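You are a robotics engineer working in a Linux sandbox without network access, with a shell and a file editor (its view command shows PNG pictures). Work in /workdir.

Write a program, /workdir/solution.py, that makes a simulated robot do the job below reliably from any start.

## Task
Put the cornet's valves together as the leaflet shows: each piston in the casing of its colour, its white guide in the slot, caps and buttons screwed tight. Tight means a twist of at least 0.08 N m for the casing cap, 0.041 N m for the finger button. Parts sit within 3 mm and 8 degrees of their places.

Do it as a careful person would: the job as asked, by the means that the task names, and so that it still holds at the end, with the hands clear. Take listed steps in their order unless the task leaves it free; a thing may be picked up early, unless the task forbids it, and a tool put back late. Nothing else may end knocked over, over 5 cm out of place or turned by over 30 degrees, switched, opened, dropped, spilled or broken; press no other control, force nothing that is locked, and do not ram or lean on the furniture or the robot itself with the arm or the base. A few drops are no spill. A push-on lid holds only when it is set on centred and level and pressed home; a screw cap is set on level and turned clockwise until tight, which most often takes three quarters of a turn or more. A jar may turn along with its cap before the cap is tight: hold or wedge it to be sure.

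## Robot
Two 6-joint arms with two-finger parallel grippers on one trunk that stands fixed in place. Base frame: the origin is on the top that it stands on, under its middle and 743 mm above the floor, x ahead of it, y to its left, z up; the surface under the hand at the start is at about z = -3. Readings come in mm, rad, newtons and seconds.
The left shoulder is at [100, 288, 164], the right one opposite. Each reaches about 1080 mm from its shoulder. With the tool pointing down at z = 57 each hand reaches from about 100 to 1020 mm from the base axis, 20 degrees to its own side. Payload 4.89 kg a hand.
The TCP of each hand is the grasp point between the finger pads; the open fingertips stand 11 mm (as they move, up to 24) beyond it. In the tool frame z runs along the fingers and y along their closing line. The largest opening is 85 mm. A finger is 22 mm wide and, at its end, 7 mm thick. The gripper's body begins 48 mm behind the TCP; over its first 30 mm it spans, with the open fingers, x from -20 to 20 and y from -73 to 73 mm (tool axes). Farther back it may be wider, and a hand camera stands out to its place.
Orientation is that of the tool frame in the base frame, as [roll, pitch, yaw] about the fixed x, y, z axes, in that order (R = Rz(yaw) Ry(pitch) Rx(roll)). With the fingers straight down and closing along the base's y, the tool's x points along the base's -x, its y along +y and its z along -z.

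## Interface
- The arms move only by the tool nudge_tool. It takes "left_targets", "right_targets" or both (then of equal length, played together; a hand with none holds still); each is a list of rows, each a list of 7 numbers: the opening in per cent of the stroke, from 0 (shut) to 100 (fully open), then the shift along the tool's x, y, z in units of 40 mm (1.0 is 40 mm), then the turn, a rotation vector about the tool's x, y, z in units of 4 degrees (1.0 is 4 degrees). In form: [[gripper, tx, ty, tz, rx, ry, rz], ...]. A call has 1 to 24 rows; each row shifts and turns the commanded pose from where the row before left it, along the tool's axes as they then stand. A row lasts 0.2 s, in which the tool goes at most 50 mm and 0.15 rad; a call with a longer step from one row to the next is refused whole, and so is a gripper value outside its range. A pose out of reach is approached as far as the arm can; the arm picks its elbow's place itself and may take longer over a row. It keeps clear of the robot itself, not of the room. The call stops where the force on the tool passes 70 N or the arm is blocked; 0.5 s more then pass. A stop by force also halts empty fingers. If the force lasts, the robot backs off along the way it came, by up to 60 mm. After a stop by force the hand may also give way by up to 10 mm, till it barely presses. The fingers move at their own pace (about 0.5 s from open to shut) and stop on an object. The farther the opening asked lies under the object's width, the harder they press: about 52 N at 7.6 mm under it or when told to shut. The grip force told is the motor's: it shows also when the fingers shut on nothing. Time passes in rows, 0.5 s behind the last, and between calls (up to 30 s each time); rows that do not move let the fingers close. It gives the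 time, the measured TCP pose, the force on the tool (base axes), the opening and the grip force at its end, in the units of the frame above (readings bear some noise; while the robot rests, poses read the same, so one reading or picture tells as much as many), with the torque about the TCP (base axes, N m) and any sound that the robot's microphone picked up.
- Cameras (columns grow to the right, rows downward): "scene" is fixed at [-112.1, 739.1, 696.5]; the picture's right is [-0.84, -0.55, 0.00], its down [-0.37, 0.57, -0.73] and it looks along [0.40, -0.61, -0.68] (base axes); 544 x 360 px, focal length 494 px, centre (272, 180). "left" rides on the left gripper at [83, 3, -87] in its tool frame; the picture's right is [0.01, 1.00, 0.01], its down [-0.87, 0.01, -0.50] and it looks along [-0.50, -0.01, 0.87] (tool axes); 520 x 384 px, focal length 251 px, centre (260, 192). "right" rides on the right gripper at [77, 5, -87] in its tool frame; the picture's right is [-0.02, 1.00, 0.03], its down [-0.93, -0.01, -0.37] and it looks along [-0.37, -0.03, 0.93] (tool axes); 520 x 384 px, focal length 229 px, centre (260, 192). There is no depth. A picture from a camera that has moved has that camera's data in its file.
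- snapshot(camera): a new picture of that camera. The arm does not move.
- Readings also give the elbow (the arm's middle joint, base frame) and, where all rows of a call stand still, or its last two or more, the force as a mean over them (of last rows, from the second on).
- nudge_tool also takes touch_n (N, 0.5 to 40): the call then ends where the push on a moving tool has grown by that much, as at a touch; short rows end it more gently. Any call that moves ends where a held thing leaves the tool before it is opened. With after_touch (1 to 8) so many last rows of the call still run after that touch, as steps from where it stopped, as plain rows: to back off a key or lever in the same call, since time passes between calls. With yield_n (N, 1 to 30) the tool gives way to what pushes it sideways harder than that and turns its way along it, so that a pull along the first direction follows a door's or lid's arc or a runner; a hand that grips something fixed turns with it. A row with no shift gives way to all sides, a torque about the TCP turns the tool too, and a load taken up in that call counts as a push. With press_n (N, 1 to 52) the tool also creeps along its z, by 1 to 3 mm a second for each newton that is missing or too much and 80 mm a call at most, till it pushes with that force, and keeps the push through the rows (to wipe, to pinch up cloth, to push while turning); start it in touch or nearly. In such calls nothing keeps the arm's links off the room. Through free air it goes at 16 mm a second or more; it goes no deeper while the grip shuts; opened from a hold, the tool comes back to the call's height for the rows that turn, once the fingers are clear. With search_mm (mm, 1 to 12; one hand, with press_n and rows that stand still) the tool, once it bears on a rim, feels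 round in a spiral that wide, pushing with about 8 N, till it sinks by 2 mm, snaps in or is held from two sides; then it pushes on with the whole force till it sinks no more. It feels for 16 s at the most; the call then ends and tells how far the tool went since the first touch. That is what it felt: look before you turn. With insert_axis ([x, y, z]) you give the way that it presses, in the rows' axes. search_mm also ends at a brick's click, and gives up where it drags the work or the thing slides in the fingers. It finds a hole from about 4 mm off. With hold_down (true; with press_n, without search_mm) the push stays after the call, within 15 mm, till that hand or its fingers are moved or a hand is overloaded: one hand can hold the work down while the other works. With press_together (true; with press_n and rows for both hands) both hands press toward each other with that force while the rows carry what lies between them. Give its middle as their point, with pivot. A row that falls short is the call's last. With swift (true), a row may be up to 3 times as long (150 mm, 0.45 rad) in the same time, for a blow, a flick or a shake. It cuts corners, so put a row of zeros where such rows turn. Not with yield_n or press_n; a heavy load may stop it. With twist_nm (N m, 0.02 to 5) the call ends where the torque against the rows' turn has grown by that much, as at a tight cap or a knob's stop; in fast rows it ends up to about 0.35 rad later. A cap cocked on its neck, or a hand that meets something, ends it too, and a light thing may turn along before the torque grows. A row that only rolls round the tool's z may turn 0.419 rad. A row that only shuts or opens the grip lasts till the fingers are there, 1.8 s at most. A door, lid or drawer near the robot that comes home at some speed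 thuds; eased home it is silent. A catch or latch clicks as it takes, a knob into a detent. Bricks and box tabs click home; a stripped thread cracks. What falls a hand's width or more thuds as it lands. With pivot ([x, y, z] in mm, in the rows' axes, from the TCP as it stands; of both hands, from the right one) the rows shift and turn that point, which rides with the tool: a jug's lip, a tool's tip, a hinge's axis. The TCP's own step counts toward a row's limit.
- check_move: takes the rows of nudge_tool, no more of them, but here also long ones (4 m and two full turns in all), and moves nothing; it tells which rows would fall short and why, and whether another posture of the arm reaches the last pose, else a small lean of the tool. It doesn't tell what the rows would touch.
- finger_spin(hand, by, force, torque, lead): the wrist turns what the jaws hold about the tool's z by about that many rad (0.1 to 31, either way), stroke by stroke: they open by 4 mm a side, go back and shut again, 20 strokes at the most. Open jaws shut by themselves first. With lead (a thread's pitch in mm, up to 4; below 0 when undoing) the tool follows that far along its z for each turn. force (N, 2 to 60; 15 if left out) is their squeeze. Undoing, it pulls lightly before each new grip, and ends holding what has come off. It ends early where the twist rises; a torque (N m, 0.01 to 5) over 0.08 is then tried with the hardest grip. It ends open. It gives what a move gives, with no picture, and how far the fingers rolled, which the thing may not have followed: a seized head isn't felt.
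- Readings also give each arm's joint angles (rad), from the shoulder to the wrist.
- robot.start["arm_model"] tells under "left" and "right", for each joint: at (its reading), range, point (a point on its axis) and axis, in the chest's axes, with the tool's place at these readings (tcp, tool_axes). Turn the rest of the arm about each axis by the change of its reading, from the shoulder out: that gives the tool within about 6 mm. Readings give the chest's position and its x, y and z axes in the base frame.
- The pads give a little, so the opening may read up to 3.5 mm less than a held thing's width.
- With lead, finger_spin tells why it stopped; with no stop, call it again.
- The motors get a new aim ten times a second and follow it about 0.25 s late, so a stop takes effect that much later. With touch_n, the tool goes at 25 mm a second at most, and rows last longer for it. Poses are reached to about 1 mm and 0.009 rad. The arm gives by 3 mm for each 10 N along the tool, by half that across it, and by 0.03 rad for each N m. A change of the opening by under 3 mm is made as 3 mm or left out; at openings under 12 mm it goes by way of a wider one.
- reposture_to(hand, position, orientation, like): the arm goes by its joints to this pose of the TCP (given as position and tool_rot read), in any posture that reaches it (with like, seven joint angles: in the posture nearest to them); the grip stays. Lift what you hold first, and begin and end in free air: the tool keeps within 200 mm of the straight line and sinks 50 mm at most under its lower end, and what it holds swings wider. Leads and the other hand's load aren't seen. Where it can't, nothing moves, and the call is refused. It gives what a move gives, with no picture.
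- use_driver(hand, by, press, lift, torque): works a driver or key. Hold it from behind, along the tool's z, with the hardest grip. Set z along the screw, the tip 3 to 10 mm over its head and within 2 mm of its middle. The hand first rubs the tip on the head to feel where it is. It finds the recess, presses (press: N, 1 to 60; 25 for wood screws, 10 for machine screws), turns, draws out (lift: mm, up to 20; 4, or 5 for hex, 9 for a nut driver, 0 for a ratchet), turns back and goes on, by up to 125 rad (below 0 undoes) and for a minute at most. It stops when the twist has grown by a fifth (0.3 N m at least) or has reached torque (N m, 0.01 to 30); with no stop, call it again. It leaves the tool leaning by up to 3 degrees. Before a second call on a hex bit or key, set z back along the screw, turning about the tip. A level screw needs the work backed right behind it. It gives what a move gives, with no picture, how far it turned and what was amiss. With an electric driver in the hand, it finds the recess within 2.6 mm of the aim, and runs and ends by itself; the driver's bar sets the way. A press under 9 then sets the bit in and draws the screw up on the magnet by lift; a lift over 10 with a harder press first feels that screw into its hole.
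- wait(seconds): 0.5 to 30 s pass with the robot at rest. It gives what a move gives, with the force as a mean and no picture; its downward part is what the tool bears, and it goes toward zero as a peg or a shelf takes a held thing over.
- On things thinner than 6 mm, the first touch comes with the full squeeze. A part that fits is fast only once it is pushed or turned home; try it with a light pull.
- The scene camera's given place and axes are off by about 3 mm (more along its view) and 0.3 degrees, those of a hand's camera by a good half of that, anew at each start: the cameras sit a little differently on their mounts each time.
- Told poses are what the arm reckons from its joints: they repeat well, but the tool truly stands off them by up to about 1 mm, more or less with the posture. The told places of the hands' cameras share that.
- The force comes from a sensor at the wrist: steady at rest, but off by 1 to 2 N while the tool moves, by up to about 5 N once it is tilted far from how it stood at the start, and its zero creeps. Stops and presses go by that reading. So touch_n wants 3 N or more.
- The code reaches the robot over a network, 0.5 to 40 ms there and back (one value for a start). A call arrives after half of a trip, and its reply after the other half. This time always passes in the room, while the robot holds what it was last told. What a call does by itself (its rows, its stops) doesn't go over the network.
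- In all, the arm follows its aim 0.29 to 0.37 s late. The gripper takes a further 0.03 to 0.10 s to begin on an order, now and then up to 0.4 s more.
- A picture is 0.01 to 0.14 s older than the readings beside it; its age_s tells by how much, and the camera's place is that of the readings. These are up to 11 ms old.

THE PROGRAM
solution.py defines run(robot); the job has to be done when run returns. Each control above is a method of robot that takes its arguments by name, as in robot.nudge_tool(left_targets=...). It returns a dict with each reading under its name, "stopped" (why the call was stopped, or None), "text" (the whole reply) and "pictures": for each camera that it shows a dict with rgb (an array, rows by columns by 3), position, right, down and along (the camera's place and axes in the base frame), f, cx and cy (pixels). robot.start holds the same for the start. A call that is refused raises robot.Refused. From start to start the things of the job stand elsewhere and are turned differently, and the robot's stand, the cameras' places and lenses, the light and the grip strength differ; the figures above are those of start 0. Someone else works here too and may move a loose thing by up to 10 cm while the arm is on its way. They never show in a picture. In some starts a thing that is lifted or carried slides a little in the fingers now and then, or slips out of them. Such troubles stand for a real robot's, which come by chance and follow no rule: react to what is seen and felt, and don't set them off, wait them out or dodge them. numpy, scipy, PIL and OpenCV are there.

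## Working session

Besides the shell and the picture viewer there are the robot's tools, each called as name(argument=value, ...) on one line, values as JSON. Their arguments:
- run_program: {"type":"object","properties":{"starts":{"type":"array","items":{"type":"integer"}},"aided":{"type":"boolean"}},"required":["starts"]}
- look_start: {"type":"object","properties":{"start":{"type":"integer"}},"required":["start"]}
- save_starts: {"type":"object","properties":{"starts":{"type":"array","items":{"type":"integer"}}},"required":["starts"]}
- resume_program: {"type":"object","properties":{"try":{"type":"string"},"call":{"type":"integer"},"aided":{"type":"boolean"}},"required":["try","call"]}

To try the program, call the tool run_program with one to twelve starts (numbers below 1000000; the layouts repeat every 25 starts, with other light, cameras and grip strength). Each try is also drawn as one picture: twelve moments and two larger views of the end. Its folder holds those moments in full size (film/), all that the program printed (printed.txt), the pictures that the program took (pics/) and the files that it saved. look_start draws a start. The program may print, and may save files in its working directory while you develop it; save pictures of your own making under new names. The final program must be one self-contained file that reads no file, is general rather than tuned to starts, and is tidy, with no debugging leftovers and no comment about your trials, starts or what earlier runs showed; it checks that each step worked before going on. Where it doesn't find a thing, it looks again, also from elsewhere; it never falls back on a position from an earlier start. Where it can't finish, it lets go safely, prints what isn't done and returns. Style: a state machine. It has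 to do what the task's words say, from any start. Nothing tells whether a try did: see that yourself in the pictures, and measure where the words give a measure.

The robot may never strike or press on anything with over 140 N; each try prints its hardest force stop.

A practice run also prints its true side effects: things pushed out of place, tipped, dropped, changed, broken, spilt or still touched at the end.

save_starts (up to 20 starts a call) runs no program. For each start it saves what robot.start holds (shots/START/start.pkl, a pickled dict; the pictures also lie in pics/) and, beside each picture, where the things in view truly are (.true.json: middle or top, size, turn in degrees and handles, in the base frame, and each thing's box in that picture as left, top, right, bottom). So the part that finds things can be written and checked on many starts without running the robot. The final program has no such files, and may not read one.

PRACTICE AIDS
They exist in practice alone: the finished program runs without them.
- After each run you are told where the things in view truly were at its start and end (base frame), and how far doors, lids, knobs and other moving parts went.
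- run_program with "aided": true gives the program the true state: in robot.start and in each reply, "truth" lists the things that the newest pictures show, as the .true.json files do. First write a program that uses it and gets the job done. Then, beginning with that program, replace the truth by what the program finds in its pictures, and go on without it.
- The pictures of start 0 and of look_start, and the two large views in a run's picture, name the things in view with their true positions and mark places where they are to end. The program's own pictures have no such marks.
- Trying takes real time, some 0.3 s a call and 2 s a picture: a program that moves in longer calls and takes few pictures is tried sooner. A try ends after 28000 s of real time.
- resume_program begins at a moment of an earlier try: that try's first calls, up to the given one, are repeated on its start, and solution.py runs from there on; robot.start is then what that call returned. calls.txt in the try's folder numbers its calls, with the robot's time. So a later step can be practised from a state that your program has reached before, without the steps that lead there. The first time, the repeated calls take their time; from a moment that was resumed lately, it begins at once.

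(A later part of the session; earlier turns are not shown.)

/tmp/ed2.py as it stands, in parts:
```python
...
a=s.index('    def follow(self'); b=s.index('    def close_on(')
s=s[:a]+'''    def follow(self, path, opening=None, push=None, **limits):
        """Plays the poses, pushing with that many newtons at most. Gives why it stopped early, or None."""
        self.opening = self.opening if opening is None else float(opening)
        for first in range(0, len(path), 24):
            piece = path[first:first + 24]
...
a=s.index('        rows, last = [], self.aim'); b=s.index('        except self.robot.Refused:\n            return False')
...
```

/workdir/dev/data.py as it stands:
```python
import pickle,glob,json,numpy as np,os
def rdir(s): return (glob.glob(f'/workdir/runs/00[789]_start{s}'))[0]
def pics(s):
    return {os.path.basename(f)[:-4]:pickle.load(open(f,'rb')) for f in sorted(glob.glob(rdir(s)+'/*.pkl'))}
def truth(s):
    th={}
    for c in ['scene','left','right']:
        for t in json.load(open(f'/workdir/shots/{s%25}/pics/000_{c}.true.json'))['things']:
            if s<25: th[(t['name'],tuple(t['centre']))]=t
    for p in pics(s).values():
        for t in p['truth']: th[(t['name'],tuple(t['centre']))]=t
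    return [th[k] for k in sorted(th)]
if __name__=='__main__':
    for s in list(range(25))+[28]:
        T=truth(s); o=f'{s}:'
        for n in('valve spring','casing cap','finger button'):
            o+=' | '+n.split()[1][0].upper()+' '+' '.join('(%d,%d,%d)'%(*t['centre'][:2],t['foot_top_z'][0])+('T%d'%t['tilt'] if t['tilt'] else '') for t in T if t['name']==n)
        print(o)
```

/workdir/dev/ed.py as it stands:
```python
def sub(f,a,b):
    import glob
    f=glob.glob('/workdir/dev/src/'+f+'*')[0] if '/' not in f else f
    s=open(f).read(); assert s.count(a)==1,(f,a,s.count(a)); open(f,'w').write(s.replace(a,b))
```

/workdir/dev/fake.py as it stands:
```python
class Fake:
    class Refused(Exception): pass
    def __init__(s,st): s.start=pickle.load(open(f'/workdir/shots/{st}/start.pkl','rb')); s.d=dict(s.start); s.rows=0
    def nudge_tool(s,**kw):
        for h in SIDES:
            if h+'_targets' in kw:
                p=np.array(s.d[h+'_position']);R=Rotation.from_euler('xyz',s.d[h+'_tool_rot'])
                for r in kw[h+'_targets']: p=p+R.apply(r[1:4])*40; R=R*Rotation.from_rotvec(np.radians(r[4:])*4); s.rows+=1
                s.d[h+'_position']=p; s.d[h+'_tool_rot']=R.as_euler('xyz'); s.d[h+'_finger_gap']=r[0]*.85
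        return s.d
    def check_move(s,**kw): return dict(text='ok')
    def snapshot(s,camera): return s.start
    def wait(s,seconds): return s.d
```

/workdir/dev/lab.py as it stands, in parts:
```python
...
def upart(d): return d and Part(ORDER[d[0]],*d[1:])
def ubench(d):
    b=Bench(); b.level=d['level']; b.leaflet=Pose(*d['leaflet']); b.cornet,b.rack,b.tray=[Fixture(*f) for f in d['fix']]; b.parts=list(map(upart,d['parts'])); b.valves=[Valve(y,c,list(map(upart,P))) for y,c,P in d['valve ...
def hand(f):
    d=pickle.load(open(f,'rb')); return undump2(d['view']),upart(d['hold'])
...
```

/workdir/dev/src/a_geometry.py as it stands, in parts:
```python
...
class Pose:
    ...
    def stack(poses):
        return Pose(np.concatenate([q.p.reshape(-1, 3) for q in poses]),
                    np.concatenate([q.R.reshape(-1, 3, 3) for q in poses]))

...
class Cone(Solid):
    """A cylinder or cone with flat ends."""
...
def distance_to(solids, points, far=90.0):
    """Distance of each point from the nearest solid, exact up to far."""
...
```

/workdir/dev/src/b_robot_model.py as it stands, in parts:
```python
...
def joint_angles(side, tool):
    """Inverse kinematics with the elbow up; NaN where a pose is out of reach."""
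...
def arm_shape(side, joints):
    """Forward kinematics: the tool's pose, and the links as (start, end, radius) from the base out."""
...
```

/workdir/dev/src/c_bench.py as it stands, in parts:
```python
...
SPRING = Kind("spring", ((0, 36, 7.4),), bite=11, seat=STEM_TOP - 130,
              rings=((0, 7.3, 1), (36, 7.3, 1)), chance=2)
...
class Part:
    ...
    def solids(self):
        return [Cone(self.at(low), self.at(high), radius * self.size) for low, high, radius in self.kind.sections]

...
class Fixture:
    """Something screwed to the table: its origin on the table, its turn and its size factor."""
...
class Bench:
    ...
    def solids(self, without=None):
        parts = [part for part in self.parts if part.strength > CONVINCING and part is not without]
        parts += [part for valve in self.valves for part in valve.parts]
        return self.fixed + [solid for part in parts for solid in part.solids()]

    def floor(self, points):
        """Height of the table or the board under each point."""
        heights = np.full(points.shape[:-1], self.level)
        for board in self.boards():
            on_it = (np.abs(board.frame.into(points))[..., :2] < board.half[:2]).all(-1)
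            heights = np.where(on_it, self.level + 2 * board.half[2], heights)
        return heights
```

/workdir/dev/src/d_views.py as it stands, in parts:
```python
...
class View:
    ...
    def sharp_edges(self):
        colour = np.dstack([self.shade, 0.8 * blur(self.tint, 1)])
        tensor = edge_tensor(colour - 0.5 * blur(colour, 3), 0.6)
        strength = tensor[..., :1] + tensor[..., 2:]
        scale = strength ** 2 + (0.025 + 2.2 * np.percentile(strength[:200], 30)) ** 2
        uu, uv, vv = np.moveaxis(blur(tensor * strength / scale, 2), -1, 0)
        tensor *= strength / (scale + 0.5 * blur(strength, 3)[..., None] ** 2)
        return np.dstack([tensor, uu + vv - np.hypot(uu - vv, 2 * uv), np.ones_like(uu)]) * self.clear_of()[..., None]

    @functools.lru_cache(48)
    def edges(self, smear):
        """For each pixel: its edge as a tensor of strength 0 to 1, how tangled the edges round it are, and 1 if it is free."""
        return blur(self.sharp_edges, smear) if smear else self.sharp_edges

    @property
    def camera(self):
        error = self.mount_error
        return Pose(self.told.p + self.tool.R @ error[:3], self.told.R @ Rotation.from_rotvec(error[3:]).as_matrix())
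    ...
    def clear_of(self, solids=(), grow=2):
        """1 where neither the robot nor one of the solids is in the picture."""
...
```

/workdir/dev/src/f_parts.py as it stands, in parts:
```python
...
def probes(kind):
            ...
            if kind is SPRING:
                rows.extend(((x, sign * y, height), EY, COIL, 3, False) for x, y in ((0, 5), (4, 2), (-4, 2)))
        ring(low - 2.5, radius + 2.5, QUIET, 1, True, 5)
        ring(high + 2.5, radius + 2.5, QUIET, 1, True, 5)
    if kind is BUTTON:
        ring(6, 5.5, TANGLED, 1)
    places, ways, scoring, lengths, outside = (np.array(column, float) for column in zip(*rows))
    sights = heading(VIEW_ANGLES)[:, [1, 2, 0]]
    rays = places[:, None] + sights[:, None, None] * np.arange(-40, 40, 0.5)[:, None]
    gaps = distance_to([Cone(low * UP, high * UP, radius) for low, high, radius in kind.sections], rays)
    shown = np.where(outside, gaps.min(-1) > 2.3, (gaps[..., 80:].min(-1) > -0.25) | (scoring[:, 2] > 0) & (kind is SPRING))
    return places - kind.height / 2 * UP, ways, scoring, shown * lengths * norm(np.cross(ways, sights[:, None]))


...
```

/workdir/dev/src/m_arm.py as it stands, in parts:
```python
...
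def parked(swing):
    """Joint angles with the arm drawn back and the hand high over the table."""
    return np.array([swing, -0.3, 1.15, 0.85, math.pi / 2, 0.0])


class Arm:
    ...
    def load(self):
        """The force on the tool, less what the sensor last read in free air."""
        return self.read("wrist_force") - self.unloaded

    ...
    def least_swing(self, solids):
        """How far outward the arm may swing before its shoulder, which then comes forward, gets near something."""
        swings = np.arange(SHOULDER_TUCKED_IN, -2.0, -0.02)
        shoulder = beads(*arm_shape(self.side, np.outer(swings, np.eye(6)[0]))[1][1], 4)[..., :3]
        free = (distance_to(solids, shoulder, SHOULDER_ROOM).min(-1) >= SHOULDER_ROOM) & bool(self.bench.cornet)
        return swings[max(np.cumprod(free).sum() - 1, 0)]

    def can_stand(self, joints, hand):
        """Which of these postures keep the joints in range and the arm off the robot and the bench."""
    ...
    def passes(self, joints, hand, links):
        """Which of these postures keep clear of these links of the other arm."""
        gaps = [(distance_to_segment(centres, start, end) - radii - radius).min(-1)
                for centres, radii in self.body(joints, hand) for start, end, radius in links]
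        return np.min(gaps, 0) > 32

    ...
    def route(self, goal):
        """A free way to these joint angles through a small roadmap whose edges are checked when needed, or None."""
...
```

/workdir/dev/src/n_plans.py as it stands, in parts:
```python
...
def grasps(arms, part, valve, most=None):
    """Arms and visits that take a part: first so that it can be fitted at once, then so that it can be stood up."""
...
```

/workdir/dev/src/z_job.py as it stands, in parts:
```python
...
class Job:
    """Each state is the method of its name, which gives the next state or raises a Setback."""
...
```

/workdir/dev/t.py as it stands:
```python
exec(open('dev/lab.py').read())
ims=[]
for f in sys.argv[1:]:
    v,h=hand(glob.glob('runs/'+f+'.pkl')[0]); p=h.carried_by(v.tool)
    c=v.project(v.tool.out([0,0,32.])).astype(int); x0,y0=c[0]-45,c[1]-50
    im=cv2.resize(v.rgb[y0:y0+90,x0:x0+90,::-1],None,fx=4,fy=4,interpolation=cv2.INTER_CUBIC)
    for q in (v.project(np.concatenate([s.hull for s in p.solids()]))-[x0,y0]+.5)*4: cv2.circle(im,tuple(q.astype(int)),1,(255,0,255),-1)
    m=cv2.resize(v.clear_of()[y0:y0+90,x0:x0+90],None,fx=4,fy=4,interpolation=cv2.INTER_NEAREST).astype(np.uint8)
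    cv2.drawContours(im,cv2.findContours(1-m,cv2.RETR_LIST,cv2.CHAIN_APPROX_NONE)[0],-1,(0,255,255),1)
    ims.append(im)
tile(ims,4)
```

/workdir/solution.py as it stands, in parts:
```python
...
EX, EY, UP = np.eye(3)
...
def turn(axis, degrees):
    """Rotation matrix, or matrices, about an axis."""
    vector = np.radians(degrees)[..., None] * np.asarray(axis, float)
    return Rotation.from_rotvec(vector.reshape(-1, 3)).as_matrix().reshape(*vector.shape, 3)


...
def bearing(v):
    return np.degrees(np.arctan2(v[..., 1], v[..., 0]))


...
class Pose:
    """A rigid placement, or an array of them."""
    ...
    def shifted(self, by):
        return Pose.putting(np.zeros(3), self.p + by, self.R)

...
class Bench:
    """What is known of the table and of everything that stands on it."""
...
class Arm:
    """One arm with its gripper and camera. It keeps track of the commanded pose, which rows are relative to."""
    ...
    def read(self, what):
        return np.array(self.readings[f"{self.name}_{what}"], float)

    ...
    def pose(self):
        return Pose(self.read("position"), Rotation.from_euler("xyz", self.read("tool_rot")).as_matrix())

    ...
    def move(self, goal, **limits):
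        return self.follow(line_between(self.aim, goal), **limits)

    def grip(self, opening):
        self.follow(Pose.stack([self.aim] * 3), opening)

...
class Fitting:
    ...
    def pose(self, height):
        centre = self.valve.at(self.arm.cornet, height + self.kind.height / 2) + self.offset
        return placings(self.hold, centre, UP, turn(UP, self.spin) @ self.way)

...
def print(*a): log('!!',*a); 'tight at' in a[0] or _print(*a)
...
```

```bash
cd /workdir && cut -c1-170 runs/032_start27/log.txt | grep -v "views\|EXAMINE\|PICK\|CARRY\|RELEASE" | head -90
```

```text
0 SURVEY right t0 cpu0
84 SIGHT_VALVES right t89 cpu6
107   rims [215.3 -58.3 133. ] 4.57 0.992 0.54
130   rims [215.6 -57.2 133.8] 4.53 0.995 0.49
130 [(27.0, 'red'), (-27.0, 'blue'), (0.0, 'green')] level 0.75 
   cap[380.   52.    5.7] T0 s45; cap[ 89.  -68.    5.7] T0 s40; spring[326.   81.   18.6] T0 s38; button[ 373.  -425.     7.7] T0 s36; spring[291.  -44.   18.6] T0 s31; 
130 CHOOSE spring red spring[326.   81.   18.6] T0 s38
149   rec spring[326.9  81.8  17.2] T0 s44 | true valve spring [ 0.1  1.2 -0.2] T0 Y172.0
154   close True 13.90 14.70 20.7 [-0.6 -0.4  0.3]
157 INSERT left t312 cpu62
159   sinks True to -18.80 at -20.7 [0. 0.] 0.00 [ 0.2 -0.5  0.8]
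160 heard: thud
161   close False 10.50 14.70 0.0 [-0.6 -0.3  0.5]
162 CHOOSE spring blue spring[240.  338.   18.6] T0 s30
182   rec spring[239.5 339.3  18.1] T0 s60 | true valve spring [ 0.5 -0.3 -1.1] T0 Y28.0
187   close True 13.90 14.70 19.3 [ 0.4 -1.   2.7]
190 INSERT right t377 cpu65
192   sinks True to -18.80 at -20.3 [0. 0.] 0.00 [ 0.4 -0.4  0.2]
194   close False 10.50 14.70 0.2 [-0.1 -0.3  0.1]
195 CHOOSE spring green spring[292.  -44.   18.6] T0 s20
213   rec spring[292.1 -42.9  18.4] T3 s24 | true valve spring [-1.1 -0.1 -1.4] T0 Y111.0
219   close True 13.90 14.70 20.7 [0.5 0.2 0.4]
222 INSERT right t445 cpu67
224   sinks True to -18.80 at -19.9 [0. 0.] 0.00 [0.  0.2 0.6]
225 heard: thud
226   close False 10.50 14.70 0.0 [ 0.2 -0.3  0.6]
227 CHOOSE piston red piston[176.3 246.6  60.6] T0 s999
248   piston piston[175.6 247.2  57.7] T0 s27 blue g-157 | true blue piston [0.4 0.8 0.3] T0 Y-65.0
254   close True 4.40 4.70 28.8 [-0.1 -0.1  0.8]
259   hand piston[-0.7 -0.  51.8] T179 s27 blue g22 -> [0. 0. 0.] 0.00 miss [-0.5 -0.1 -0.3] | true blue piston [-0.4  0.6  1. ] T0 Y-84.0
259 INSERT left t521 cpu70
262     press -8.00 20.00 -> -7.5 0.00 [-0.9  0.3 18.2]
262   sinks True to -8.00 at -7.5 [0. 0.] 0.00 [-0.9  0.3 18.2]
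265     press -68.10 32.50 -> -68.0 0.00 [-3.1  4.6 23.4]
266     press -71.10 36.50 -> -72.7 0.00 [-3.4  4.5 23.2]
268 CHOOSE piston red piston[232.3 250.3  60.6] T0 s999
290   piston piston[231.4 251.8  58. ] T0 s32 red g-143 | true red piston [-1.4  0.2 -0. ] T0 Y-50.0
296   close True 4.40 4.70 28.1 [-0.4 -0.4  0.9]
301   hand piston[-0.7  0.  51.8] T179 s32 red g-37 -> [0. 0. 0.] 0.00 miss [ 0.1  0.2 -0.4] | true red piston [-0.4  0.7 -0. ] T0 Y-83.0
301 INSERT left t599 cpu72
304     press -8.00 20.00 -> -8.8 0.00 [ 0.4  0.9 13.1]
304   sinks True to -8.00 at -8.8 [0. 0.] 0.00 [ 0.4  0.9 13.1]
307     press -68.10 24.30 -> -64.9 0.00 [ 0.1  2.1 21.9]
308     press -71.10 28.30 -> -65.0* 0.00 [0.3 0.2 0.8]
310 CHOOSE piston green piston[288.4 254.   60.6] T0 s999
333   piston piston[285.9 256.3  57.3] T0 s34 green g132 | true green piston [-0.9  1.7  0.7] T0 Y-135.0
339   close True 4.40 4.70 28.2 [-0.3 -0.2  1.1]
344   hand piston[-0.1 -0.  52. ] T179 s34 green g48 -> [0. 0. 0.] 0.00 miss [0.3 0.2 0.1] | true green piston [-0.4  0.7  1.2] T0 Y-88.0
344 INSERT left t683 cpu74
347     press -8.00 20.00 -> -8.0 0.00 [-1.2  0.5 18. ]
347   sinks True to -8.00 at -8.0 [0. 0.] 0.00 [-1.2  0.5 18. ]
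350     press -68.10 31.00 -> -68.9 0.00 [-4.9  2.  21.5]
351     press -71.10 35.00 -> -72.6 0.00 [-4.9  1.2 21.1]
353 CHOOSE cap red cap[ 89.  -68.    5.7] T0 s40
374   rec cap[ 88.  -68.4   4.5] T0 s75 | true casing cap [ 0.  -0.6 -0.5] T0 Y-60.0
379   close True 25.20 25.04 18.9 [-0.3 -0.4  0.3]
382 INSERT right t766 cpu77
384   sinks True to 13.90 at 13.9 [0. 0.] 0.00 [0.4 1.  0.5]
387   sinks False to -5.00 at 2.6* [0. 0.] 0.00 [ 0.4  1.1 -0.4]
390   sinks False to -5.00 at 0.2* [ 0.1 -0.9] 0.00 [-0.6  1.7 -0.6]
393   sinks False to -5.00 at 0.4* [ 0.8 -0.4] 0.00 [-0.2  0.4 -0.2]
396   sinks False to -5.00 at 0.3* [0.7 0.5] 0.00 [ 0.3 -1.2 -0.5]
399   sinks False to -5.00 at 0.3* [-0.1  0.9] 0.00 [-0.2 -0.7  0. ]
402   sinks False to -5.00 at 0.4* [-0.8  0.4] 0.00 [-0.1  0.8 -0.4]
405   sinks False to -5.00 at 0.2* [-0.7 -0.5] 0.00 [ 0.6  2.9 -1.2]
406 TIGHTEN right t799 cpu77
406   range 34
498   tw 30/-0 30/0 20/-0 30/-0 10/0 20/0 10/-0 20/0 10/-0 0/-0 20/-1 10/0 10/-0 20/-0 20/-1 10/0 10/-0 20/0 20/-0 10/-0 30/0 20/0 20/0
498 !! Setback: the cap of the red valve does not get tight.
498 RECOVER right t1047 cpu121
499 CHOOSE cap red cap[ 488.  -402.     5.7] T0 s28
518   rec cap[ 487.7 -401.     4.6] T0 s71 | true casing cap [-0.7 -0.  -0.6] T0 Y127.0
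523   close True 25.20 25.04 18.8 [0.5 0.4 0.2]
526 INSERT right t1103 cpu124
528   sinks True to 13.90 at 12.6 [0. 0.] 0.00 [-0.7 -0.2  0.8]
531   sinks False to -5.00 at 2.1* [0. 0.] 0.00 [-0.4 -0.1  1.2]
534   sinks False to -5.00 at 0.5* [ 0.1 -0.9] 0.00 [0.3 3.6 0. ]
537   sinks False to -5.00 at 0.4* [ 0.8 -0.4] 0.00 [-0.5 -0.2  1.2]
540   sinks False to -5.00 at 0.4* [0.7 0.5] 0.00 [-0.4  0.   1.3]
543   sinks False to -5.00 at 0.6* [-0.1  0.9] 0.00 [ 1.3 -2.2  0.5]
546   sinks False to -5.00 at 0.2* [-0.8  0.4] 0.00 [0.2 0.3 0.7]
549   sinks False to -5.00 at 0.3* [-0.7 -0.5] 0.00 [0.2 0.4 0.6]
550 TIGHTEN right t1135 cpu124
550   range 34
642   tw 10/-0 40/-0 20/0 20/-0 30/0 10/-0 20/0 30/0 10/0 10/-0 20/-0 20/0 20/1 20/-0 20/-0 0/-0 10/-0 20/-0 20/-0 10/-0 10/0 0/-0 10/-0
642 !! Setback: the cap of the red valve does not get tight.
642 RECOVER right t1353 cpu124
643 CHOOSE cap red cap[ 462.  -451.     5.7] T180 s27
662   rec cap[ 461.2 -446.3    4.6] T179 s43 
662 !! Setback: no hand gets at the cap.
```

```bash
cd /workdir && for s in 45 39 29; do echo == $s; cut -c1-150 runs/032_start$s/log.txt | grep  "rims\|piston piston\|hand piston\|press\|sinks\|!!\|SET_D\|SEARCH\|STOP\|stem" | sed 's/ 0.00 / /; s/-> \[0. 0. 0.\]//' | awk '/sinks False/{printf "%s ",$7; next}{print}'; done; sed -n '/^301 /,/^310 /p' runs/032_start27/raw.txt | cut -c1-220; grep "^30[2-9] " runs/032_start27/raw.txt | cut -c1-220; dmesg 2>/dev/null | tail -5; cat /sys/fs/cgroup/memory.events 2>/dev/null
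```

```text
== 45
106   rims [221.1  34.6 114.5] -6.19 0.928 0.51
129   rims [221.3  35.2 114.8] -6.22 0.932 0.44
160   sinks True to -18.80 at -20.8 [0. 0.] [-0.1 -0.4  0.2]
191   sinks True to -18.80 at -20.7 [0. 0.] [-0.3  0.5 -0.7]
223   sinks True to -18.80 at -19.8 [0. 0.] [-0.1  0.   0.6]
249   piston piston[242.6 340.4  44.8] T0 s33 blue g-167 | true blue piston [-0.6 -0.4  0.2] T0 Y-76.0
262   hand piston[ 0.4  0.  48.9] T180 s33 blue g152  miss [-0.6  0.1  0.1] | true blue piston [-0.2  0.1  0.6] T0 Y-98.0
265     press -8.00 20.00 -> -12.3 [-0.3 -0.9  3. ]
265   sinks True to -8.00 at -12.3 [0. 0.] [-0.3 -0.9  3. ]
268     press -68.10 13.60 -> -68.3 [-1.5  1.7 11.2]
269     press -71.10 17.60 -> -68.3* [-0.4 -0.6  1. ]
299   piston piston[293.  334.6  45. ] T0 s47 green g124 | true green piston [-1.   1.4 -0. ] T0 Y-146.0
310   hand piston[ 0.1 -0.  49.3] T179 s47 green g56  miss [-0.4  0.3 -0.3] | true green piston [-1.   0.1  0.3] T0 Y-97.0
313     press -8.00 20.00 -> -12.7 [-1.5 -0.4  3.7]
313   sinks True to -8.00 at -12.7 [0. 0.] [-1.5 -0.4  3.7]
316     press -68.10 13.80 -> -65.8* [-0.7 -0.6  1.7]
317     press -71.10 17.80 -> -65.8* [-0.3 -0.6  1.6]
340   piston piston[344.9 329.5  45.1] T0 s45 red g-153 | true red piston [-0.9 -0.5 -0.1] T0 Y-61.0
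351   hand piston[-0.3  0.  49.3] T179 s45 red g3  miss [ 0.4  0.1 -0.5] | true red piston [-1.   0.2  0.6] T0 Y-95.0
354     press -8.00 20.00 -> -12.8 [0.4 0.7 2.8]
354   sinks True to -8.00 at -12.8 [0. 0.] [0.4 0.7 2.8]
357     press -68.10 13.70 -> -67.9 [ 1.   3.9 12.4]
358     press -71.10 17.70 -> -67.9* [0.3 0.3 2. ]
390   sinks True to 13.90 at 12.7 [0. 0.] [ 0.3  0.3 -0.1]
0.9* 0.8* 0.7* 0.7* 0.7* 407   sinks True to -5.00 at -4.1* [ 0.7 -0.5] [0.9 0.4 0.2]
468 !! The red valve's cap is tight at 0.28 N m.
500   sinks True to 13.90 at 12.4 [0. 0.] [-0.9  0.9  0.3]
502   sinks True to -5.00 at -3.8* [0. 0.] [-0.3  0.8  0.5]
562 !! The blue valve's cap is tight at 0.37 N m.
592   sinks True to 13.90 at 11.7 [0. 0.] [ 0.3 -0.7  0.5]
594   sinks True to -5.00 at -5.1* [0. 0.] [-0.1 -0.3  0.2]
689 !! The green valve's cap is tight at 0.37 N m.
720 SET_DOWN left t1452 cpu142
753   sinks True to 22.30 at 22.3 [0. 0.] [-0.1  1.6  2.9]
757   on stem True
792     press 19.30 14.00 -> 21.6* -23.78 [ 0.3 -0.4  1.1]
792 !! The red valve's button is tight at 0.17 N m.
825   sinks True to 22.30 at 22.2* [0. 0.] [-0.7 -0.7  0.6]
829   on stem True
870     press 19.30 14.00 -> 22.1* -23.60 [ 0.  -0.1  1.3]
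870 !! The blue valve's button is tight at 0.27 N m.
911   sinks True to 22.30 at 22.4 [0. 0.] [-0.2  0.   2. ]
915   on stem True
964     press 19.30 14.00 -> 22.7* -5.41 [0.9 0.2 0.6]
964 !! The green valve's button is tight at 0.20 N m.
971 !! The valves are put together.
== 39
106   rims [229.  -25.2 123.4] 3.51 0.983 0.43
129   rims [228.8 -25.5 123. ] 3.43 0.982 0.51
-12.0* 161   sinks True to -18.80 at -20.1 [-0.1  1.2] [-0.3 -0.4  0.7]
194   sinks True to -18.80 at -21.2 [0. 0.] [ 0.  -0.3  0.4]
227   sinks True to -18.80 at -20.5 [0. 0.] [-0.4 -0.1  0.6]
254   piston piston[196.9 280.6  49.8] T0 s47 blue g-154 | true blue piston [-0.9 -0.6  0.2] T0 Y-67.0
266   hand piston[ 0.  -0.  50.8] T179 s47 blue g-161  miss [0.4 0.6 0.3] | true blue piston [-1.1 -0.9  0.1] T0 Y-90.0
269     press -8.00 20.00 -> -7.2 [-0.1  1.1 15.6]
269   sinks True to -8.00 at -7.2 [0. 0.] [-0.1  1.1 15.6]
272     press -68.10 26.30 -> -68.0 [-3.9  4.9 23.3]
273     press -71.10 30.30 -> -68.0* [-0.6 -0.4  1.6]
294   piston piston[250.5 283.9  50.2] T0 s34 red g-142 | true red piston [-0.5 -0.9 -0.2] T0 Y-52.0
305   hand piston[-0.  -0.  50.5] T180 s34 red g-38  miss [-0.2  0.1 -0.1] | true red piston [-0.8 -0.2 -0.3] T0 Y-86.0
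308     press -8.00 20.00 -> -6.5 [-1.5  1.9 17.1]
308   sinks True to -8.00 at -6.5 [0. 0.] [-1.5  1.9 17.1]
311     press -68.10 29.00 -> -67.8 [-4.1  4.9 23.4]
312     press -71.10 33.00 -> -67.8 [-5.5  7.  31.9]
336   piston piston[304.1 286.9  49.7] T0 s52 green g137 | true green piston [-0.1  1.1  0.3] T0 Y-137.0
347   hand piston[ 0.5 -0.  50.4] T179 s52 green g43  miss [ 0.1  0.3 -0.3] | true green piston [-1.   0.  -0.1] T0 Y-91.0
350     press -8.00 20.00 -> -5.9* [ 0.2 -0.6  1.9]
-5.9* 354     press -8.00 20.00 -> -5.8 [ 1.   1.8 18.6]
-5.8 358     press -8.00 20.00 -> -6.2* [ 0.1 -0.6  1.9]
358   sinks True to -8.00 at -6.2* [ 0.3 -1.2] [ 0.1 -0.6  1.9]
361     press -68.10 35.20 -> -57.2* [0.7 0.3 1.9]
365     press -68.10 35.20 -> -68.2 8.00 [-3.6 11.8 28.3]
366     press -71.10 39.20 -> -68.2 8.00 [-5.4 13.8 38.4]
393 SET_DOWN right t794 cpu143
427   sinks True to 13.90 at 12.5 [0. 0.] [-0.1  0.1  0.2]
-0.6* 0.5* 0.3* -0.5* 0.5* 0.2* 0.2* 504 !! The red valve's cap is tight at 0.25 N m.
535   sinks True to 13.90 at 12.1 [0. 0.] [-0.3  0.1 -0.3]
537   sinks True to -5.00 at -4.1* [0. 0.] [ 0.7 -1.1  1.3]
587 !! The blue valve's cap is tight at 0.20 N m.
619   sinks True to 13.90 at 13.5 [0. 0.] [0.4 0.4 0.4]
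621   sinks True to -5.00 at -3.8* [0. 0.] [ 2.3 -1.  -0.4]
703 !! The green valve's cap is tight at 0.20 N m.
733   sinks True to 22.30 at 22.3* [0. 0.] [ 0.5 -0.4  0.6]
737   on stem True
778     press 19.30 14.00 -> 22.3* -35.71 [-0.5 -0.4  1.2]
778 !! The red valve's button is tight at 0.14 N m.
807 SET_DOWN right t1688 cpu165
838 SET_DOWN right t1765 cpu178
871   sinks True to 22.30 at 22.4* [0. 0.] [-0.2  0.   0.9]
875   on stem True
911     press 19.30 14.00 -> 22.3* -35.66 [ 0.5 -0.4  0.6]
911 !! The blue valve's button is tight at 0.21 N m.
943   sinks True to 22.30 at 24.3* [0. 0.] [ 0.  -0.2  0.3]
947   on stem True
996     press 19.30 14.00 -> 22.8* 15.27 [ 0.4 -0.7  0.9]
996 !! The green valve's button is tight at 0.12 N m.
1001 !! The valves are put together.
== 29
107   rims [230.3  35.1 130.5] 2.09 0.986 0.47
131   rims [230.6  35.3 130.9] 1.87 0.987 0.53
162   sinks True to -18.80 at -20.1 [0. 0.] [0.1 0.5 0.4]
193   sinks True to -18.80 at -20.7 [0. 0.] [-0.5 -0.3  0.1]
228   sinks True to -18.80 at -19.5 [0. 0.] [0.1 0.9 1.4]
249   piston piston[205.7 342.2  57. ] T0 s30 red g-143 | true red piston [-0.7 -0.2 -1. ] T0 Y-53.0
260   hand piston[-0.7  0.  50.8] T179 s30 red g-7  miss [ 0.7  0.1 -0.5] | true red piston [-1.1 -0.7 -0.9] T0 Y-87.0
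262   sinks True to -8.00 at -8.3 [0. 0.] [-0.3 -0.3  2.6]
265     press -68.10 12.40 -> -68.1* [-0.5 -0.9  1.8]
266     press -71.10 16.40 -> -68.1* [-0.8 -1.   2.4]
309   piston piston[259.5 343.4  56.3] T0 s48 green g132 | true green piston [-0.5  0.6 -0.3] T0 Y-138.0
320   hand piston[ 0.  -0.  50.6] T180 s48 green g18  miss [-0.2 -0.4 -1. ] | true green piston [-1.5 -0.5  0.3] T0 Y-88.0
322   sinks True to -8.00 at -8.4 [0. 0.] [-0.5 -0.2  2.7]
325     press -68.10 12.60 -> -68.2 [-1.5 -0.5 11.2]
326     press -71.10 16.60 -> -68.2* [-0.2 -0.5  1.6]
350   piston piston[315.2 345.8  56.8] T0 s54 blue g-158 | true blue piston [-1.2  0.2 -0.8] T0 Y-68.0
361   hand piston[ 0.2 -0.  50.9] T179 s54 blue g-7  miss [ 0.8 -0.3 -0.7] | true blue piston [-0.7  0.4 -0.4] T0 Y-87.0
363   sinks True to -8.00 at -8.6 [0. 0.] [-0.1 -0.1  2.1]
366     press -68.10 12.20 -> -67.9 [-1.3  1.6  8.5]
367     press -71.10 16.20 -> -67.9* [-0.3  0.1  1.3]
396 SET_DOWN right t715 cpu85
429   sinks True to 13.90 at 13.4 [0. 0.] [-0.2  0.3 -0.2]
431   sinks True to -5.00 at -3.6* [0. 0.] [-0.1  0.4  0.5]
492 !! The red valve's cap is tight at 0.30 N m.
521 SET_DOWN left t1014 cpu145
554   sinks True to 13.90 at 13.0 [0. 0.] [-0.8 -0.2  0.4]
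556   sinks True to -5.00 at -3.6* [0. 0.] [-0.6 -0.6  0.6]
618 !! The blue valve's cap is tight at 0.60 N m.
653   sinks True to 13.90 at 13.0 [0. 0.] [ 0.   0.6 -0.4]
655   sinks True to -5.00 at -4.0* [0. 0.] [ 1.5  1.1 -0.1]
745 !! The green valve's cap is tight at 0.36 N m.
772 SET_DOWN right t1540 cpu165
806   sinks True to 22.30 at 21.8 [0. 0.] [0.3 0.  2.7]
810   on stem True
862     press 19.30 14.00 -> 23.1* -35.14 [0.1 0.6 1.2]
862 !! The red valve's button is tight at 0.21 N m.
897   sinks True to 22.30 at 21.9 [0. 0.] [-0.3  1.1  3.5]
901   on stem True
942     press 19.30 14.00 -> 20.6 -28.29 [-0.7 -0.7 11.5]
942 !! The blue valve's button is tight at 0.21 N m.
976   sinks True to 22.30 at 23.5* [0. 0.] [-0.2 -0.2  0.7]
980   on stem True
1033     press 19.30 14.00 -> 22.1* -30.09 [ 0.  -1.1  0.7]
1033 !! The green valve's button is tight at 0.37 N m.
1038 !! The valves are put together.
302 {'left_targets': 10, 'touch_n': 10.3} [212.7, -31.6, 234.1] [3.138, 0.002, 2.578] [-0.2, -0.1, 0.5] [0.0, -0.02, -0.02] 4.4 None
303 {'left_targets': 12, 'touch_n': 4.01} [212.9, -31.5, 229.8] [-3.14, -0.005, 2.578] [-0.5, -0.4, 0.1] [0.04, -0.11, -0.02] 4.4 stopped in row 7 (left hand): the force on the tool changed 
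304 {'left_targets': 13, 'touch_n': 20.4} [212.7, -31.5, 223.7] [-3.14, 0.002, 2.569] [-0.1, 0.4, 13.6] [0.09, -0.06, -0.01] 4.4 None
305 {'left_targets': 9, 'touch_n': 16.9} [212.9, -31.8, 183.4] [3.14, 0.002, 2.569] [-0.1, 3.5, 14.8] [0.01, -0.12, -0.01] 4.4 None
306 {'left_targets': 1} [212.9, -31.8, 183.4] [3.14, 0.002, 2.569] [0.2, 3.2, 14.9] [0.06, -0.08, -0.01] 4.4 None
307 {'left_targets': 21, 'touch_n': 9.9} [213.4, -31.6, 166.4] [-3.14, 0.004, 2.569] [-0.4, 1.6, 22.4] [0.12, -0.06, -0.02] 4.4 None
308 {'left_targets': 5, 'touch_n': 6.4} [213.4, -31.5, 166.3] [-3.14, 0.004, 2.569] [-0.2, -0.3, 1.3] [0.02, -0.07, -0.01] 4.4 stopped in row 5 (left hand): the force on the tool changed 
309 {'left_targets': 3} [212.4, -31.7, 166.1] [3.136, -0.002, 2.569] [-0.4, -0.1, 0.7] [0.01, -0.05, -0.02] 12.9 None
```

```bash
cd /workdir && grep "^36[0-6] " runs/032_start39/raw.txt | cut -c1-160; cat dev/e14.py; cat > dev/e15.py <<'EOF'

def run(robot):
    rd=dict(robot.start); a=Arm(robot,rd,Bench(),'left')
    def say(t,pic=False):
        o=''
        if pic:
            T=robot.snapshot(camera='left').get('truth') or []; o=[(x['centre'],x['yaw']) for x in T if x['name']=='red piston']
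        print(t,a.read('position'),'%.1f'%bearing(a.pose.R[:,0]),a.read('wrist_force'),a.read('wrist_torque'),a.gap,a.read('grasp_force'),o)
    say('start',1)
    a.grip(0); say('shut')
    P=a.aim
    for d in (-3,-6,-9,6):
        a.move(Pose(P.p,turn(UP,d)@P.R)); say('spin%d'%d,1)
    for i in range(3):
        a.move(a.aim.shifted(4*UP)); say('up',1)
    a.move(Pose(a.aim.p,turn(UP,-3)@P.R)); say('spin',1)
    for i in range(8):
        a.move(a.aim.shifted(-4*UP)); say('down',i%2)
EOF
cat dev/src/*.py dev/e15.py > solution.py
```

```text
360 {'left_targets': 1} [230.1, -25.7, 176.7] [-3.14, -0.004, -2.334] [-1.7, 6.7, 25.2] [0.19, 0.45, 0.03] 4.3 None
361 {'left_targets': 24, 'touch_n': 10.3} [230.1, -25.6, 163.8] [-3.14, 0.0, -2.334] [1.4, 0.7, 2.2] [0.07, 0.27, 0.03] 4.3 stopped in row 18 (left hand): the f
362 {'left_targets': 1} [229.5, -25.5, 169.7] [-3.141, 0.002, -2.325] [2.3, 2.2, -11.3] [0.04, 0.05, -0.02] 4.3 None
363 {'left_targets': 2} [229.4, -25.3, 170.9] [-3.14, 0.002, -2.192] [2.5, 2.6, -9.3] [0.22, 0.03, -0.05] 4.3 None
364 {'left_targets': 24, 'touch_n': 40.0} [230.1, -25.3, 159.0] [-3.14, -0.003, -2.192] [-2.0, 10.1, 24.7] [0.29, 0.23, -0.01] 4.3 None
365 {'left_targets': 8, 'touch_n': 10.8} [230.0, -25.1, 153.0] [-3.14, -0.003, -2.192] [-2.9, 12.2, 28.6] [0.25, 0.33, 0.0] 4.3 None
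366 {'left_targets': 5, 'touch_n': 10.9} [230.0, -25.1, 153.0] [-3.14, -0.003, -2.192] [-4.7, 14.2, 38.7] [0.36, 0.33, 0.0] 4.3 None
def run(robot):
    np.set_printoptions(suppress=True,precision=1)
    rd=dict(robot.start); b=Bench(); L,R=[Arm(robot,rd,b,n) for n in SIDES]; L.other,R.other=R,L; L.opening=9.3; z0=L.pose.p[2]; P=L.aim; foot=np.array([1.3,0,48]); axis=np.array([225.8,-43.5,0])+25.15*heading(95.43)
    print('start',(L.pose.out(foot)-axis)[:2]); P=P.shifted((axis-P.out(foot))*[1,1,0])
    for o in np.r_[[[0,0,0]],.8*heading(np.arange(0,360,90.)),1.6*heading(np.arange(0,360,45.))]:
        L.move(P.shifted(o)); L.move(P.shifted(o-7*UP),1.5); print(o[:2],(L.pose.out(foot)-axis)[:2],round(L.pose.p[2]-z0-7.2,1),L.read('wrist_force')); L.move(P.shifted(o))
```

resume_program(try="runs/032_start27", call=308, aided=true)

```text
start 27: the program ran to its end; ended at 633 s after 30 calls; force stops 0; side effects: cornet piston1 is still touched; picture: runs/033_start27/film.png
truly, at the start (base frame, mm): red piston middle [230.0, 252.0, 58.0], turned -50.0 degrees; green piston middle [285.0, 258.0, 58.0], turned -135.0 degrees; valve spring middle [327.0, 83.0, 17.0], turned 172.0 degrees; blue piston middle [176.0, 248.0, 58.0], turned -65.0 degrees; casing cap middle [88.0, -69.0, 4.0], turned -60.0 degrees; casing cap middle [487.0, -402.0, 4.0], turned 127.0 degrees; finger button middle [373.0, -427.0, 7.0], turned 82.0 degrees; casing cap middle [380.0, 53.0, 4.0], turned -71.0 degrees; leaflet middle [529.0, 37.0, 132.0], turned -87.0 degrees
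truly, at the end (base frame, mm): red piston middle [213.0, -31.0, 123.0], turned -81.0 degrees; green piston middle [285.0, 258.0, 58.0], turned -135.0 degrees; blue piston middle [217.0, -85.0, 116.0], turned -83.0 degrees; casing cap middle [88.0, -69.0, 4.0], turned -60.0 degrees; finger button middle [318.0, -346.0, 15.0], turned -76.0 degrees; casing cap middle [487.0, -402.0, 4.0], turned 127.0 degrees; finger button middle [373.0, -427.0, 7.0], turned 82.0 degrees; casing cap middle [380.0, 53.0, 4.0], turned -71.0 degrees; finger button middle [155.0, -166.0, 8.0], turned -85.0 degrees; leaflet middle [529.0, 37.0, 132.0], turned -87.0 degrees
start [213.3 -31.4 166. ] 147.2 [-0.2 -0.3  1.3] [ 0.02 -0.07 -0.01] 4.4 27.6 [([213.0, -31.0, 123.0], -80.0)]
shut [213.1 -31.4 166. ] 147.2 [2.1 0.  0.8] [ 0.   -0.15 -0.01] 4.4 28.2 
spin-3 [212.9 -31.4 166.1] 144.4 [ 3.  -0.1  0.4] [ 0.01 -0.12 -0.02] 4.4 27.9 [([212.0, -31.0, 123.0], -80.0)]
spin-6 [212.7 -31.3 166.3] 141.7 [ 3.  -0.1  0.7] [ 0.03 -0.04 -0.01] 4.4 29.1 [([212.0, -31.0, 123.0], -80.0)]
spin-9 [212.8 -31.2 166.3] 138.4 [ 0.  -0.1  0.7] [ 0.02 -0.07  0.01] 4.4 28.0 [([212.0, -31.0, 123.0], -80.0)]
spin6 [212.7 -31.3 166.3] 153.3 [-0.3 -0.4  1. ] [ 0.04 -0.03 -0.04] 4.4 28.4 [([212.0, -31.0, 123.0], -80.0)]
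up [212.9 -31.2 167.6] 153.3 [ 0.1 -0.7 -6.7] [ 0.02 -0.07 -0.03] 4.4 27.9 [([212.0, -31.0, 125.0], -80.0)]
up [212.8 -31.3 172.1] 153.3 [-0.4 -0.4 -7.1] [ 0.04 -0.08 -0.03] 4.4 28.5 [([213.0, -31.0, 129.0], -80.0)]
up [213.  -31.3 175.7] 153.3 [-0.2 -0.7 -7. ] [ 0.04 -0.07 -0.03] 4.4 28.4 [([212.0, -31.0, 133.0], -80.0)]
spin [213.1 -31.2 176.1] 144.3 [ 0.1  0.  -5.9] [-0.04  0.01 -0.02] 4.4 28.1 [([212.0, -31.0, 133.0], -82.0)]
down [213.1 -31.3 176.1] 144.2 [-1.3  1.7  4.3] [ 0.06  0.04 -0.05] 4.4 28.3 
down [213.3 -31.6 175.8] 144.2 [-2.2  2.9 13.5] [ 0.12  0.03 -0.05] 4.4 28.4 [([213.0, -31.0, 133.0], -82.0)]
down [213.1 -31.7 172.2] 144.2 [-3.4  4.6 14.8] [ 0.15  0.02 -0.02] 4.4 28.5 
down [213.  -31.6 168.5] 144.3 [-0.7  4.2 14.7] [ 0.13 -0.06 -0.01] 4.4 27.9 [([213.0, -31.0, 125.0], -81.0)]
down [213.2 -31.5 166.2] 144.2 [-3.4  5.2 18.8] [ 0.16  0.01 -0.03] 4.4 27.5 
down [213.3 -31.5 166.2] 144.2 [-5.   7.4 29.6] [ 0.22  0.07 -0.03] 4.4 28.3 [([213.0, -31.0, 123.0], -81.0)]
down [213.3 -31.5 166. ] 144.2 [-6.4  9.7 39.1] [ 0.27  0.09 -0.04] 4.4 28.4 
down [213.3 -31.5 165.8] 144.2 [-4.9 12.1 48.9] [ 0.31  0.11 -0.05] 4.4 28.3 [([213.0, -31.0, 123.0], -81.0)]
```

```bash
cd /workdir && cat >> dev/lab.py <<'EOF'
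def fake_job(f,st=0):
    exec(open('/workdir/dev/fake.py').read(),globals()); d=pickle.load(open(f,'rb')); d=d.get('job',d); r=Fake(st); j=Job(r); b=ubench(d); j.bench.__dict__.update(b.__dict__)
    for a,(p,R,o,h,e,c) in zip(j.arms,d['arms']):
        a.aim,a.opening,a.held,a.mount_error,a.cornet=Pose(p,R),o,upart(h),e,Fixture(*c)
        for dd in (r.d,a.readings): dd[a.name+'_position']=p; dd[a.name+'_tool_rot']=Rotation.from_matrix(R).as_euler('xyz'); dd[a.name+'_finger_gap']=o
    j.hope=d['hope'].astype(float); j.spots[...,2]=j.bench.floor(j.spots); return j
EOF
cat > /tmp/ed4.py <<'EOF'
exec(open('/workdir/dev/ed.py').read())
sub('d_','@functools.lru_cache(48)','@functools.lru_cache(12)')
sub('d_','''        return np.dstack([tensor, uu + vv - np.hypot(uu - vv, 2 * uv), np.ones_like(uu)]) * self.clear_of()[..., None]''',
'''        channels = np.dstack([tensor, uu + vv - np.hypot(uu - vv, 2 * uv), np.ones_like(uu)])
        return np.float16(channels * self.clear_of()[..., None])''')
sub('d_','if smear else self.sharp_edges','if smear else np.float32(self.sharp_edges)')
sub('f_','''    rays = places[:, None] + sights[:, None, None] * np.arange(-40, 40, 0.5)[:, None]
    gaps = distance_to([Cone(low * UP, high * UP, radius) for low, high, radius in kind.sections], rays)
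''','''    solids = [Cone(low * UP, high * UP, radius) for low, high, radius in kind.sections]
    gaps = np.array([distance_to(solids, places[:, None] + sight * np.arange(-40, 40, 0.5)[:, None]) for sight in sights])
''')
EOF
python3 /tmp/ed4.py; time python3 dev/t.py; cat > dev/t2.py <<'EOF'
exec(open('dev/lab.py').read())
for f in ('runs/032_start43/job0223.pkl','runs/032_start35/job0225.pkl'):
    j=fake_job(f); b=j.bench; p=[p for p in b.parts if p.examined and p.kind is SPRING][0]; v=b.valves[2]; L,R=j.arms; print(p,L.joints,L.least_swing(b.solids()))
    G=list(itertools.islice(grasps([R,L],p,v),40)); print(len(G))
    for a,vi in G[:40:4]:
        J=joint_angles(a.side,Pose.stack([vi.hover,vi.pose]))
        print(a.name,vi.pose.p,vi.pose.R[:,2],bearing(vi.pose.R[:,0]).round(),a.can_stand(J,a.hand(85)),[int(a.passes(J,a.hand(o),arm_shape(a.other.side,parked(s))[1]).all()) for o in(85,30) for s in (0.3, 0.1, -0.1, -0.3, 0.7, -0.7, 1.1, 1.5, 2.0, 2.6)])
    print([ (int(L.can_stand(parked(s)[None],L.hand(20))[0]),L.route(parked(s)) is not None) for s in (0.3, 0.1, -0.1, -0.3, 0.7, -0.7, 1.1, 1.5, 2.0, 2.6)])
EOF
python3 dev/t2.py
```

```text
start 96 96
views 157 157
leaflet 253 222
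cal 253 226
boards 253 243
probes 253 243
spot 341 341
float16 float32 float32
Part(kind=Kind(name='spring', sections=((0, 36, 7.4),), bite=11, seat=-104.1, rings=((0, 7.3, 1), (36, 7.3, 1)), plain=(), chance=2, twist=0.0), size=np.float64(0.990418248970955), centre=array([115.24, 294.21,   9.35]), axis=array([-0., -0.,  1.]), colour=None, guide=None, strength=9.1, examined=True) [ 0.81 -0.19  2.48  1.66  1.88  2.75] -1.9899999999999989
40
right [115.24 294.21  41.19] [ 0.  0. -1.] -105.0 [ True  True] [0, 0, 0, 0, 0, 0, 0, 0, 0, 0, 0, 0, 0, 0, 0, 0, 0, 0, 0, 0]
right [115.24 294.21  41.19] [ 0.  0. -1.] -75.0 [ True  True] [0, 0, 0, 0, 0, 0, 0, 0, 0, 0, 0, 0, 0, 0, 0, 0, 0, 0, 0, 0]
right [115.24 294.21  41.19] [ 0.  0. -1.] -45.0 [ True  True] [0, 0, 0, 0, 0, 0, 0, 0, 0, 0, 0, 0, 0, 0, 0, 0, 0, 0, 0, 0]
right [115.24 294.21  41.19] [ 0.  0. -1.] -15.0 [ True  True] [0, 0, 0, 0, 0, 0, 0, 0, 0, 0, 0, 0, 0, 0, 0, 0, 0, 0, 0, 0]
right [115.24 294.21  41.19] [ 0.  0. -1.] 15.0 [ True  True] [0, 0, 0, 0, 0, 0, 0, 0, 0, 0, 0, 0, 0, 0, 0, 0, 0, 0, 0, 0]
right [115.24 294.21  41.19] [ 0.  0. -1.] 45.0 [ True  True] [0, 0, 0, 0, 0, 0, 0, 0, 0, 0, 0, 0, 0, 0, 0, 0, 0, 0, 0, 0]
right [115.24 294.21  40.14] [ 0.  0. -1.] -120.0 [ True  True] [0, 0, 0, 0, 0, 0, 0, 0, 0, 0, 0, 0, 0, 0, 0, 0, 0, 0, 0, 0]
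right [115.24 294.21  40.14] [ 0.  0. -1.] -150.0 [ True  True] [0, 0, 0, 0, 0, 0, 0, 0, 0, 0, 0, 0, 0, 0, 0, 0, 0, 0, 0, 0]
right [115.24 294.21  40.14] [ 0.  0. -1.] 180.0 [ True  True] [0, 0, 0, 0, 0, 0, 0, 0, 0, 0, 0, 0, 0, 0, 0, 0, 0, 0, 0, 0]
right [115.24 294.21  40.14] [ 0.  0. -1.] 150.0 [ True  True] [0, 0, 0, 0, 0, 0, 0, 0, 0, 0, 0, 0, 0, 0, 0, 0, 0, 0, 0, 0]
[(1, True), (1, True), (1, True), (1, True), (1, True), (1, True), (1, True), (1, True), (1, True), (1, True)]
Part(kind=Kind(name='spring', sections=((0, 36, 7.4),), bite=11, seat=-104.1, rings=((0, 7.3, 1), (36, 7.3, 1)), plain=(), chance=2, twist=0.0), size=np.float64(1.0606254895564213), centre=array([ 50.28, 281.98,  11.35]), axis=array([0., 0., 1.]), colour=None, guide=None, strength=9.1, examined=True) [ 0.85 -0.24  2.5   1.57  1.7   2.99] -0.4299999999999997
40
right [ 50.28 281.98  43.66] [ 0.  0. -1.] -105.0 [ True  True] [0, 0, 0, 0, 0, 0, 0, 0, 0, 0, 0, 0, 0, 0, 0, 0, 0, 0, 0, 0]
right [ 50.28 281.98  43.66] [ 0.  0. -1.] -135.0 [ True  True] [0, 0, 0, 0, 0, 0, 0, 0, 0, 0, 0, 0, 0, 0, 0, 0, 0, 0, 0, 0]
right [ 50.28 281.98  43.66] [ 0.  0. -1.] -165.0 [ True  True] [0, 0, 0, 0, 0, 0, 0, 0, 0, 0, 0, 0, 0, 0, 0, 0, 0, 0, 0, 0]
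right [ 50.28 281.98  43.66] [ 0.  0. -1.] 165.0 [ True  True] [0, 0, 0, 0, 0, 0, 0, 0, 0, 0, 0, 0, 0, 0, 0, 0, 0, 0, 0, 0]
right [ 50.28 281.98  43.66] [ 0.  0. -1.] 135.0 [ True  True] [0, 0, 0, 0, 0, 0, 0, 0, 0, 0, 0, 0, 0, 0, 0, 0, 0, 0, 0, 0]
right [ 50.28 281.98  43.66] [ 0.  0. -1.] 105.0 [ True  True] [0, 0, 0, 0, 0, 0, 0, 0, 0, 0, 0, 0, 0, 0, 0, 0, 0, 0, 0, 0]
right [ 50.28 281.98  43.  ] [ 0.  0. -1.] -90.0 [ True  True] [0, 0, 0, 0, 0, 0, 0, 0, 0, 0, 0, 0, 0, 0, 0, 0, 0, 0, 0, 0]
right [ 50.28 281.98  43.  ] [ 0.  0. -1.] -60.0 [ True  True] [0, 0, 0, 0, 0, 0, 0, 0, 0, 0, 0, 0, 0, 0, 0, 0, 0, 0, 0, 0]
right [ 50.28 281.98  43.  ] [ 0.  0. -1.] -30.0 [ True  True] [0, 0, 0, 0, 0, 0, 0, 0, 0, 0, 0, 0, 0, 0, 0, 0, 0, 0, 0, 0]
right [ 50.28 281.98  43.  ] [ 0.  0. -1.] -0.0 [ True  True] [0, 0, 0, 0, 0, 0, 0, 0, 0, 0, 0, 0, 0, 0, 0, 0, 0, 0, 0, 0]
[(1, True), (1, True), (1, True), (1, True), (1, True), (0, False), (1, True), (1, True), (1, True), (1, True)]
real	0m15.141s
user	0m16.423s
sys	0m0.427s
```

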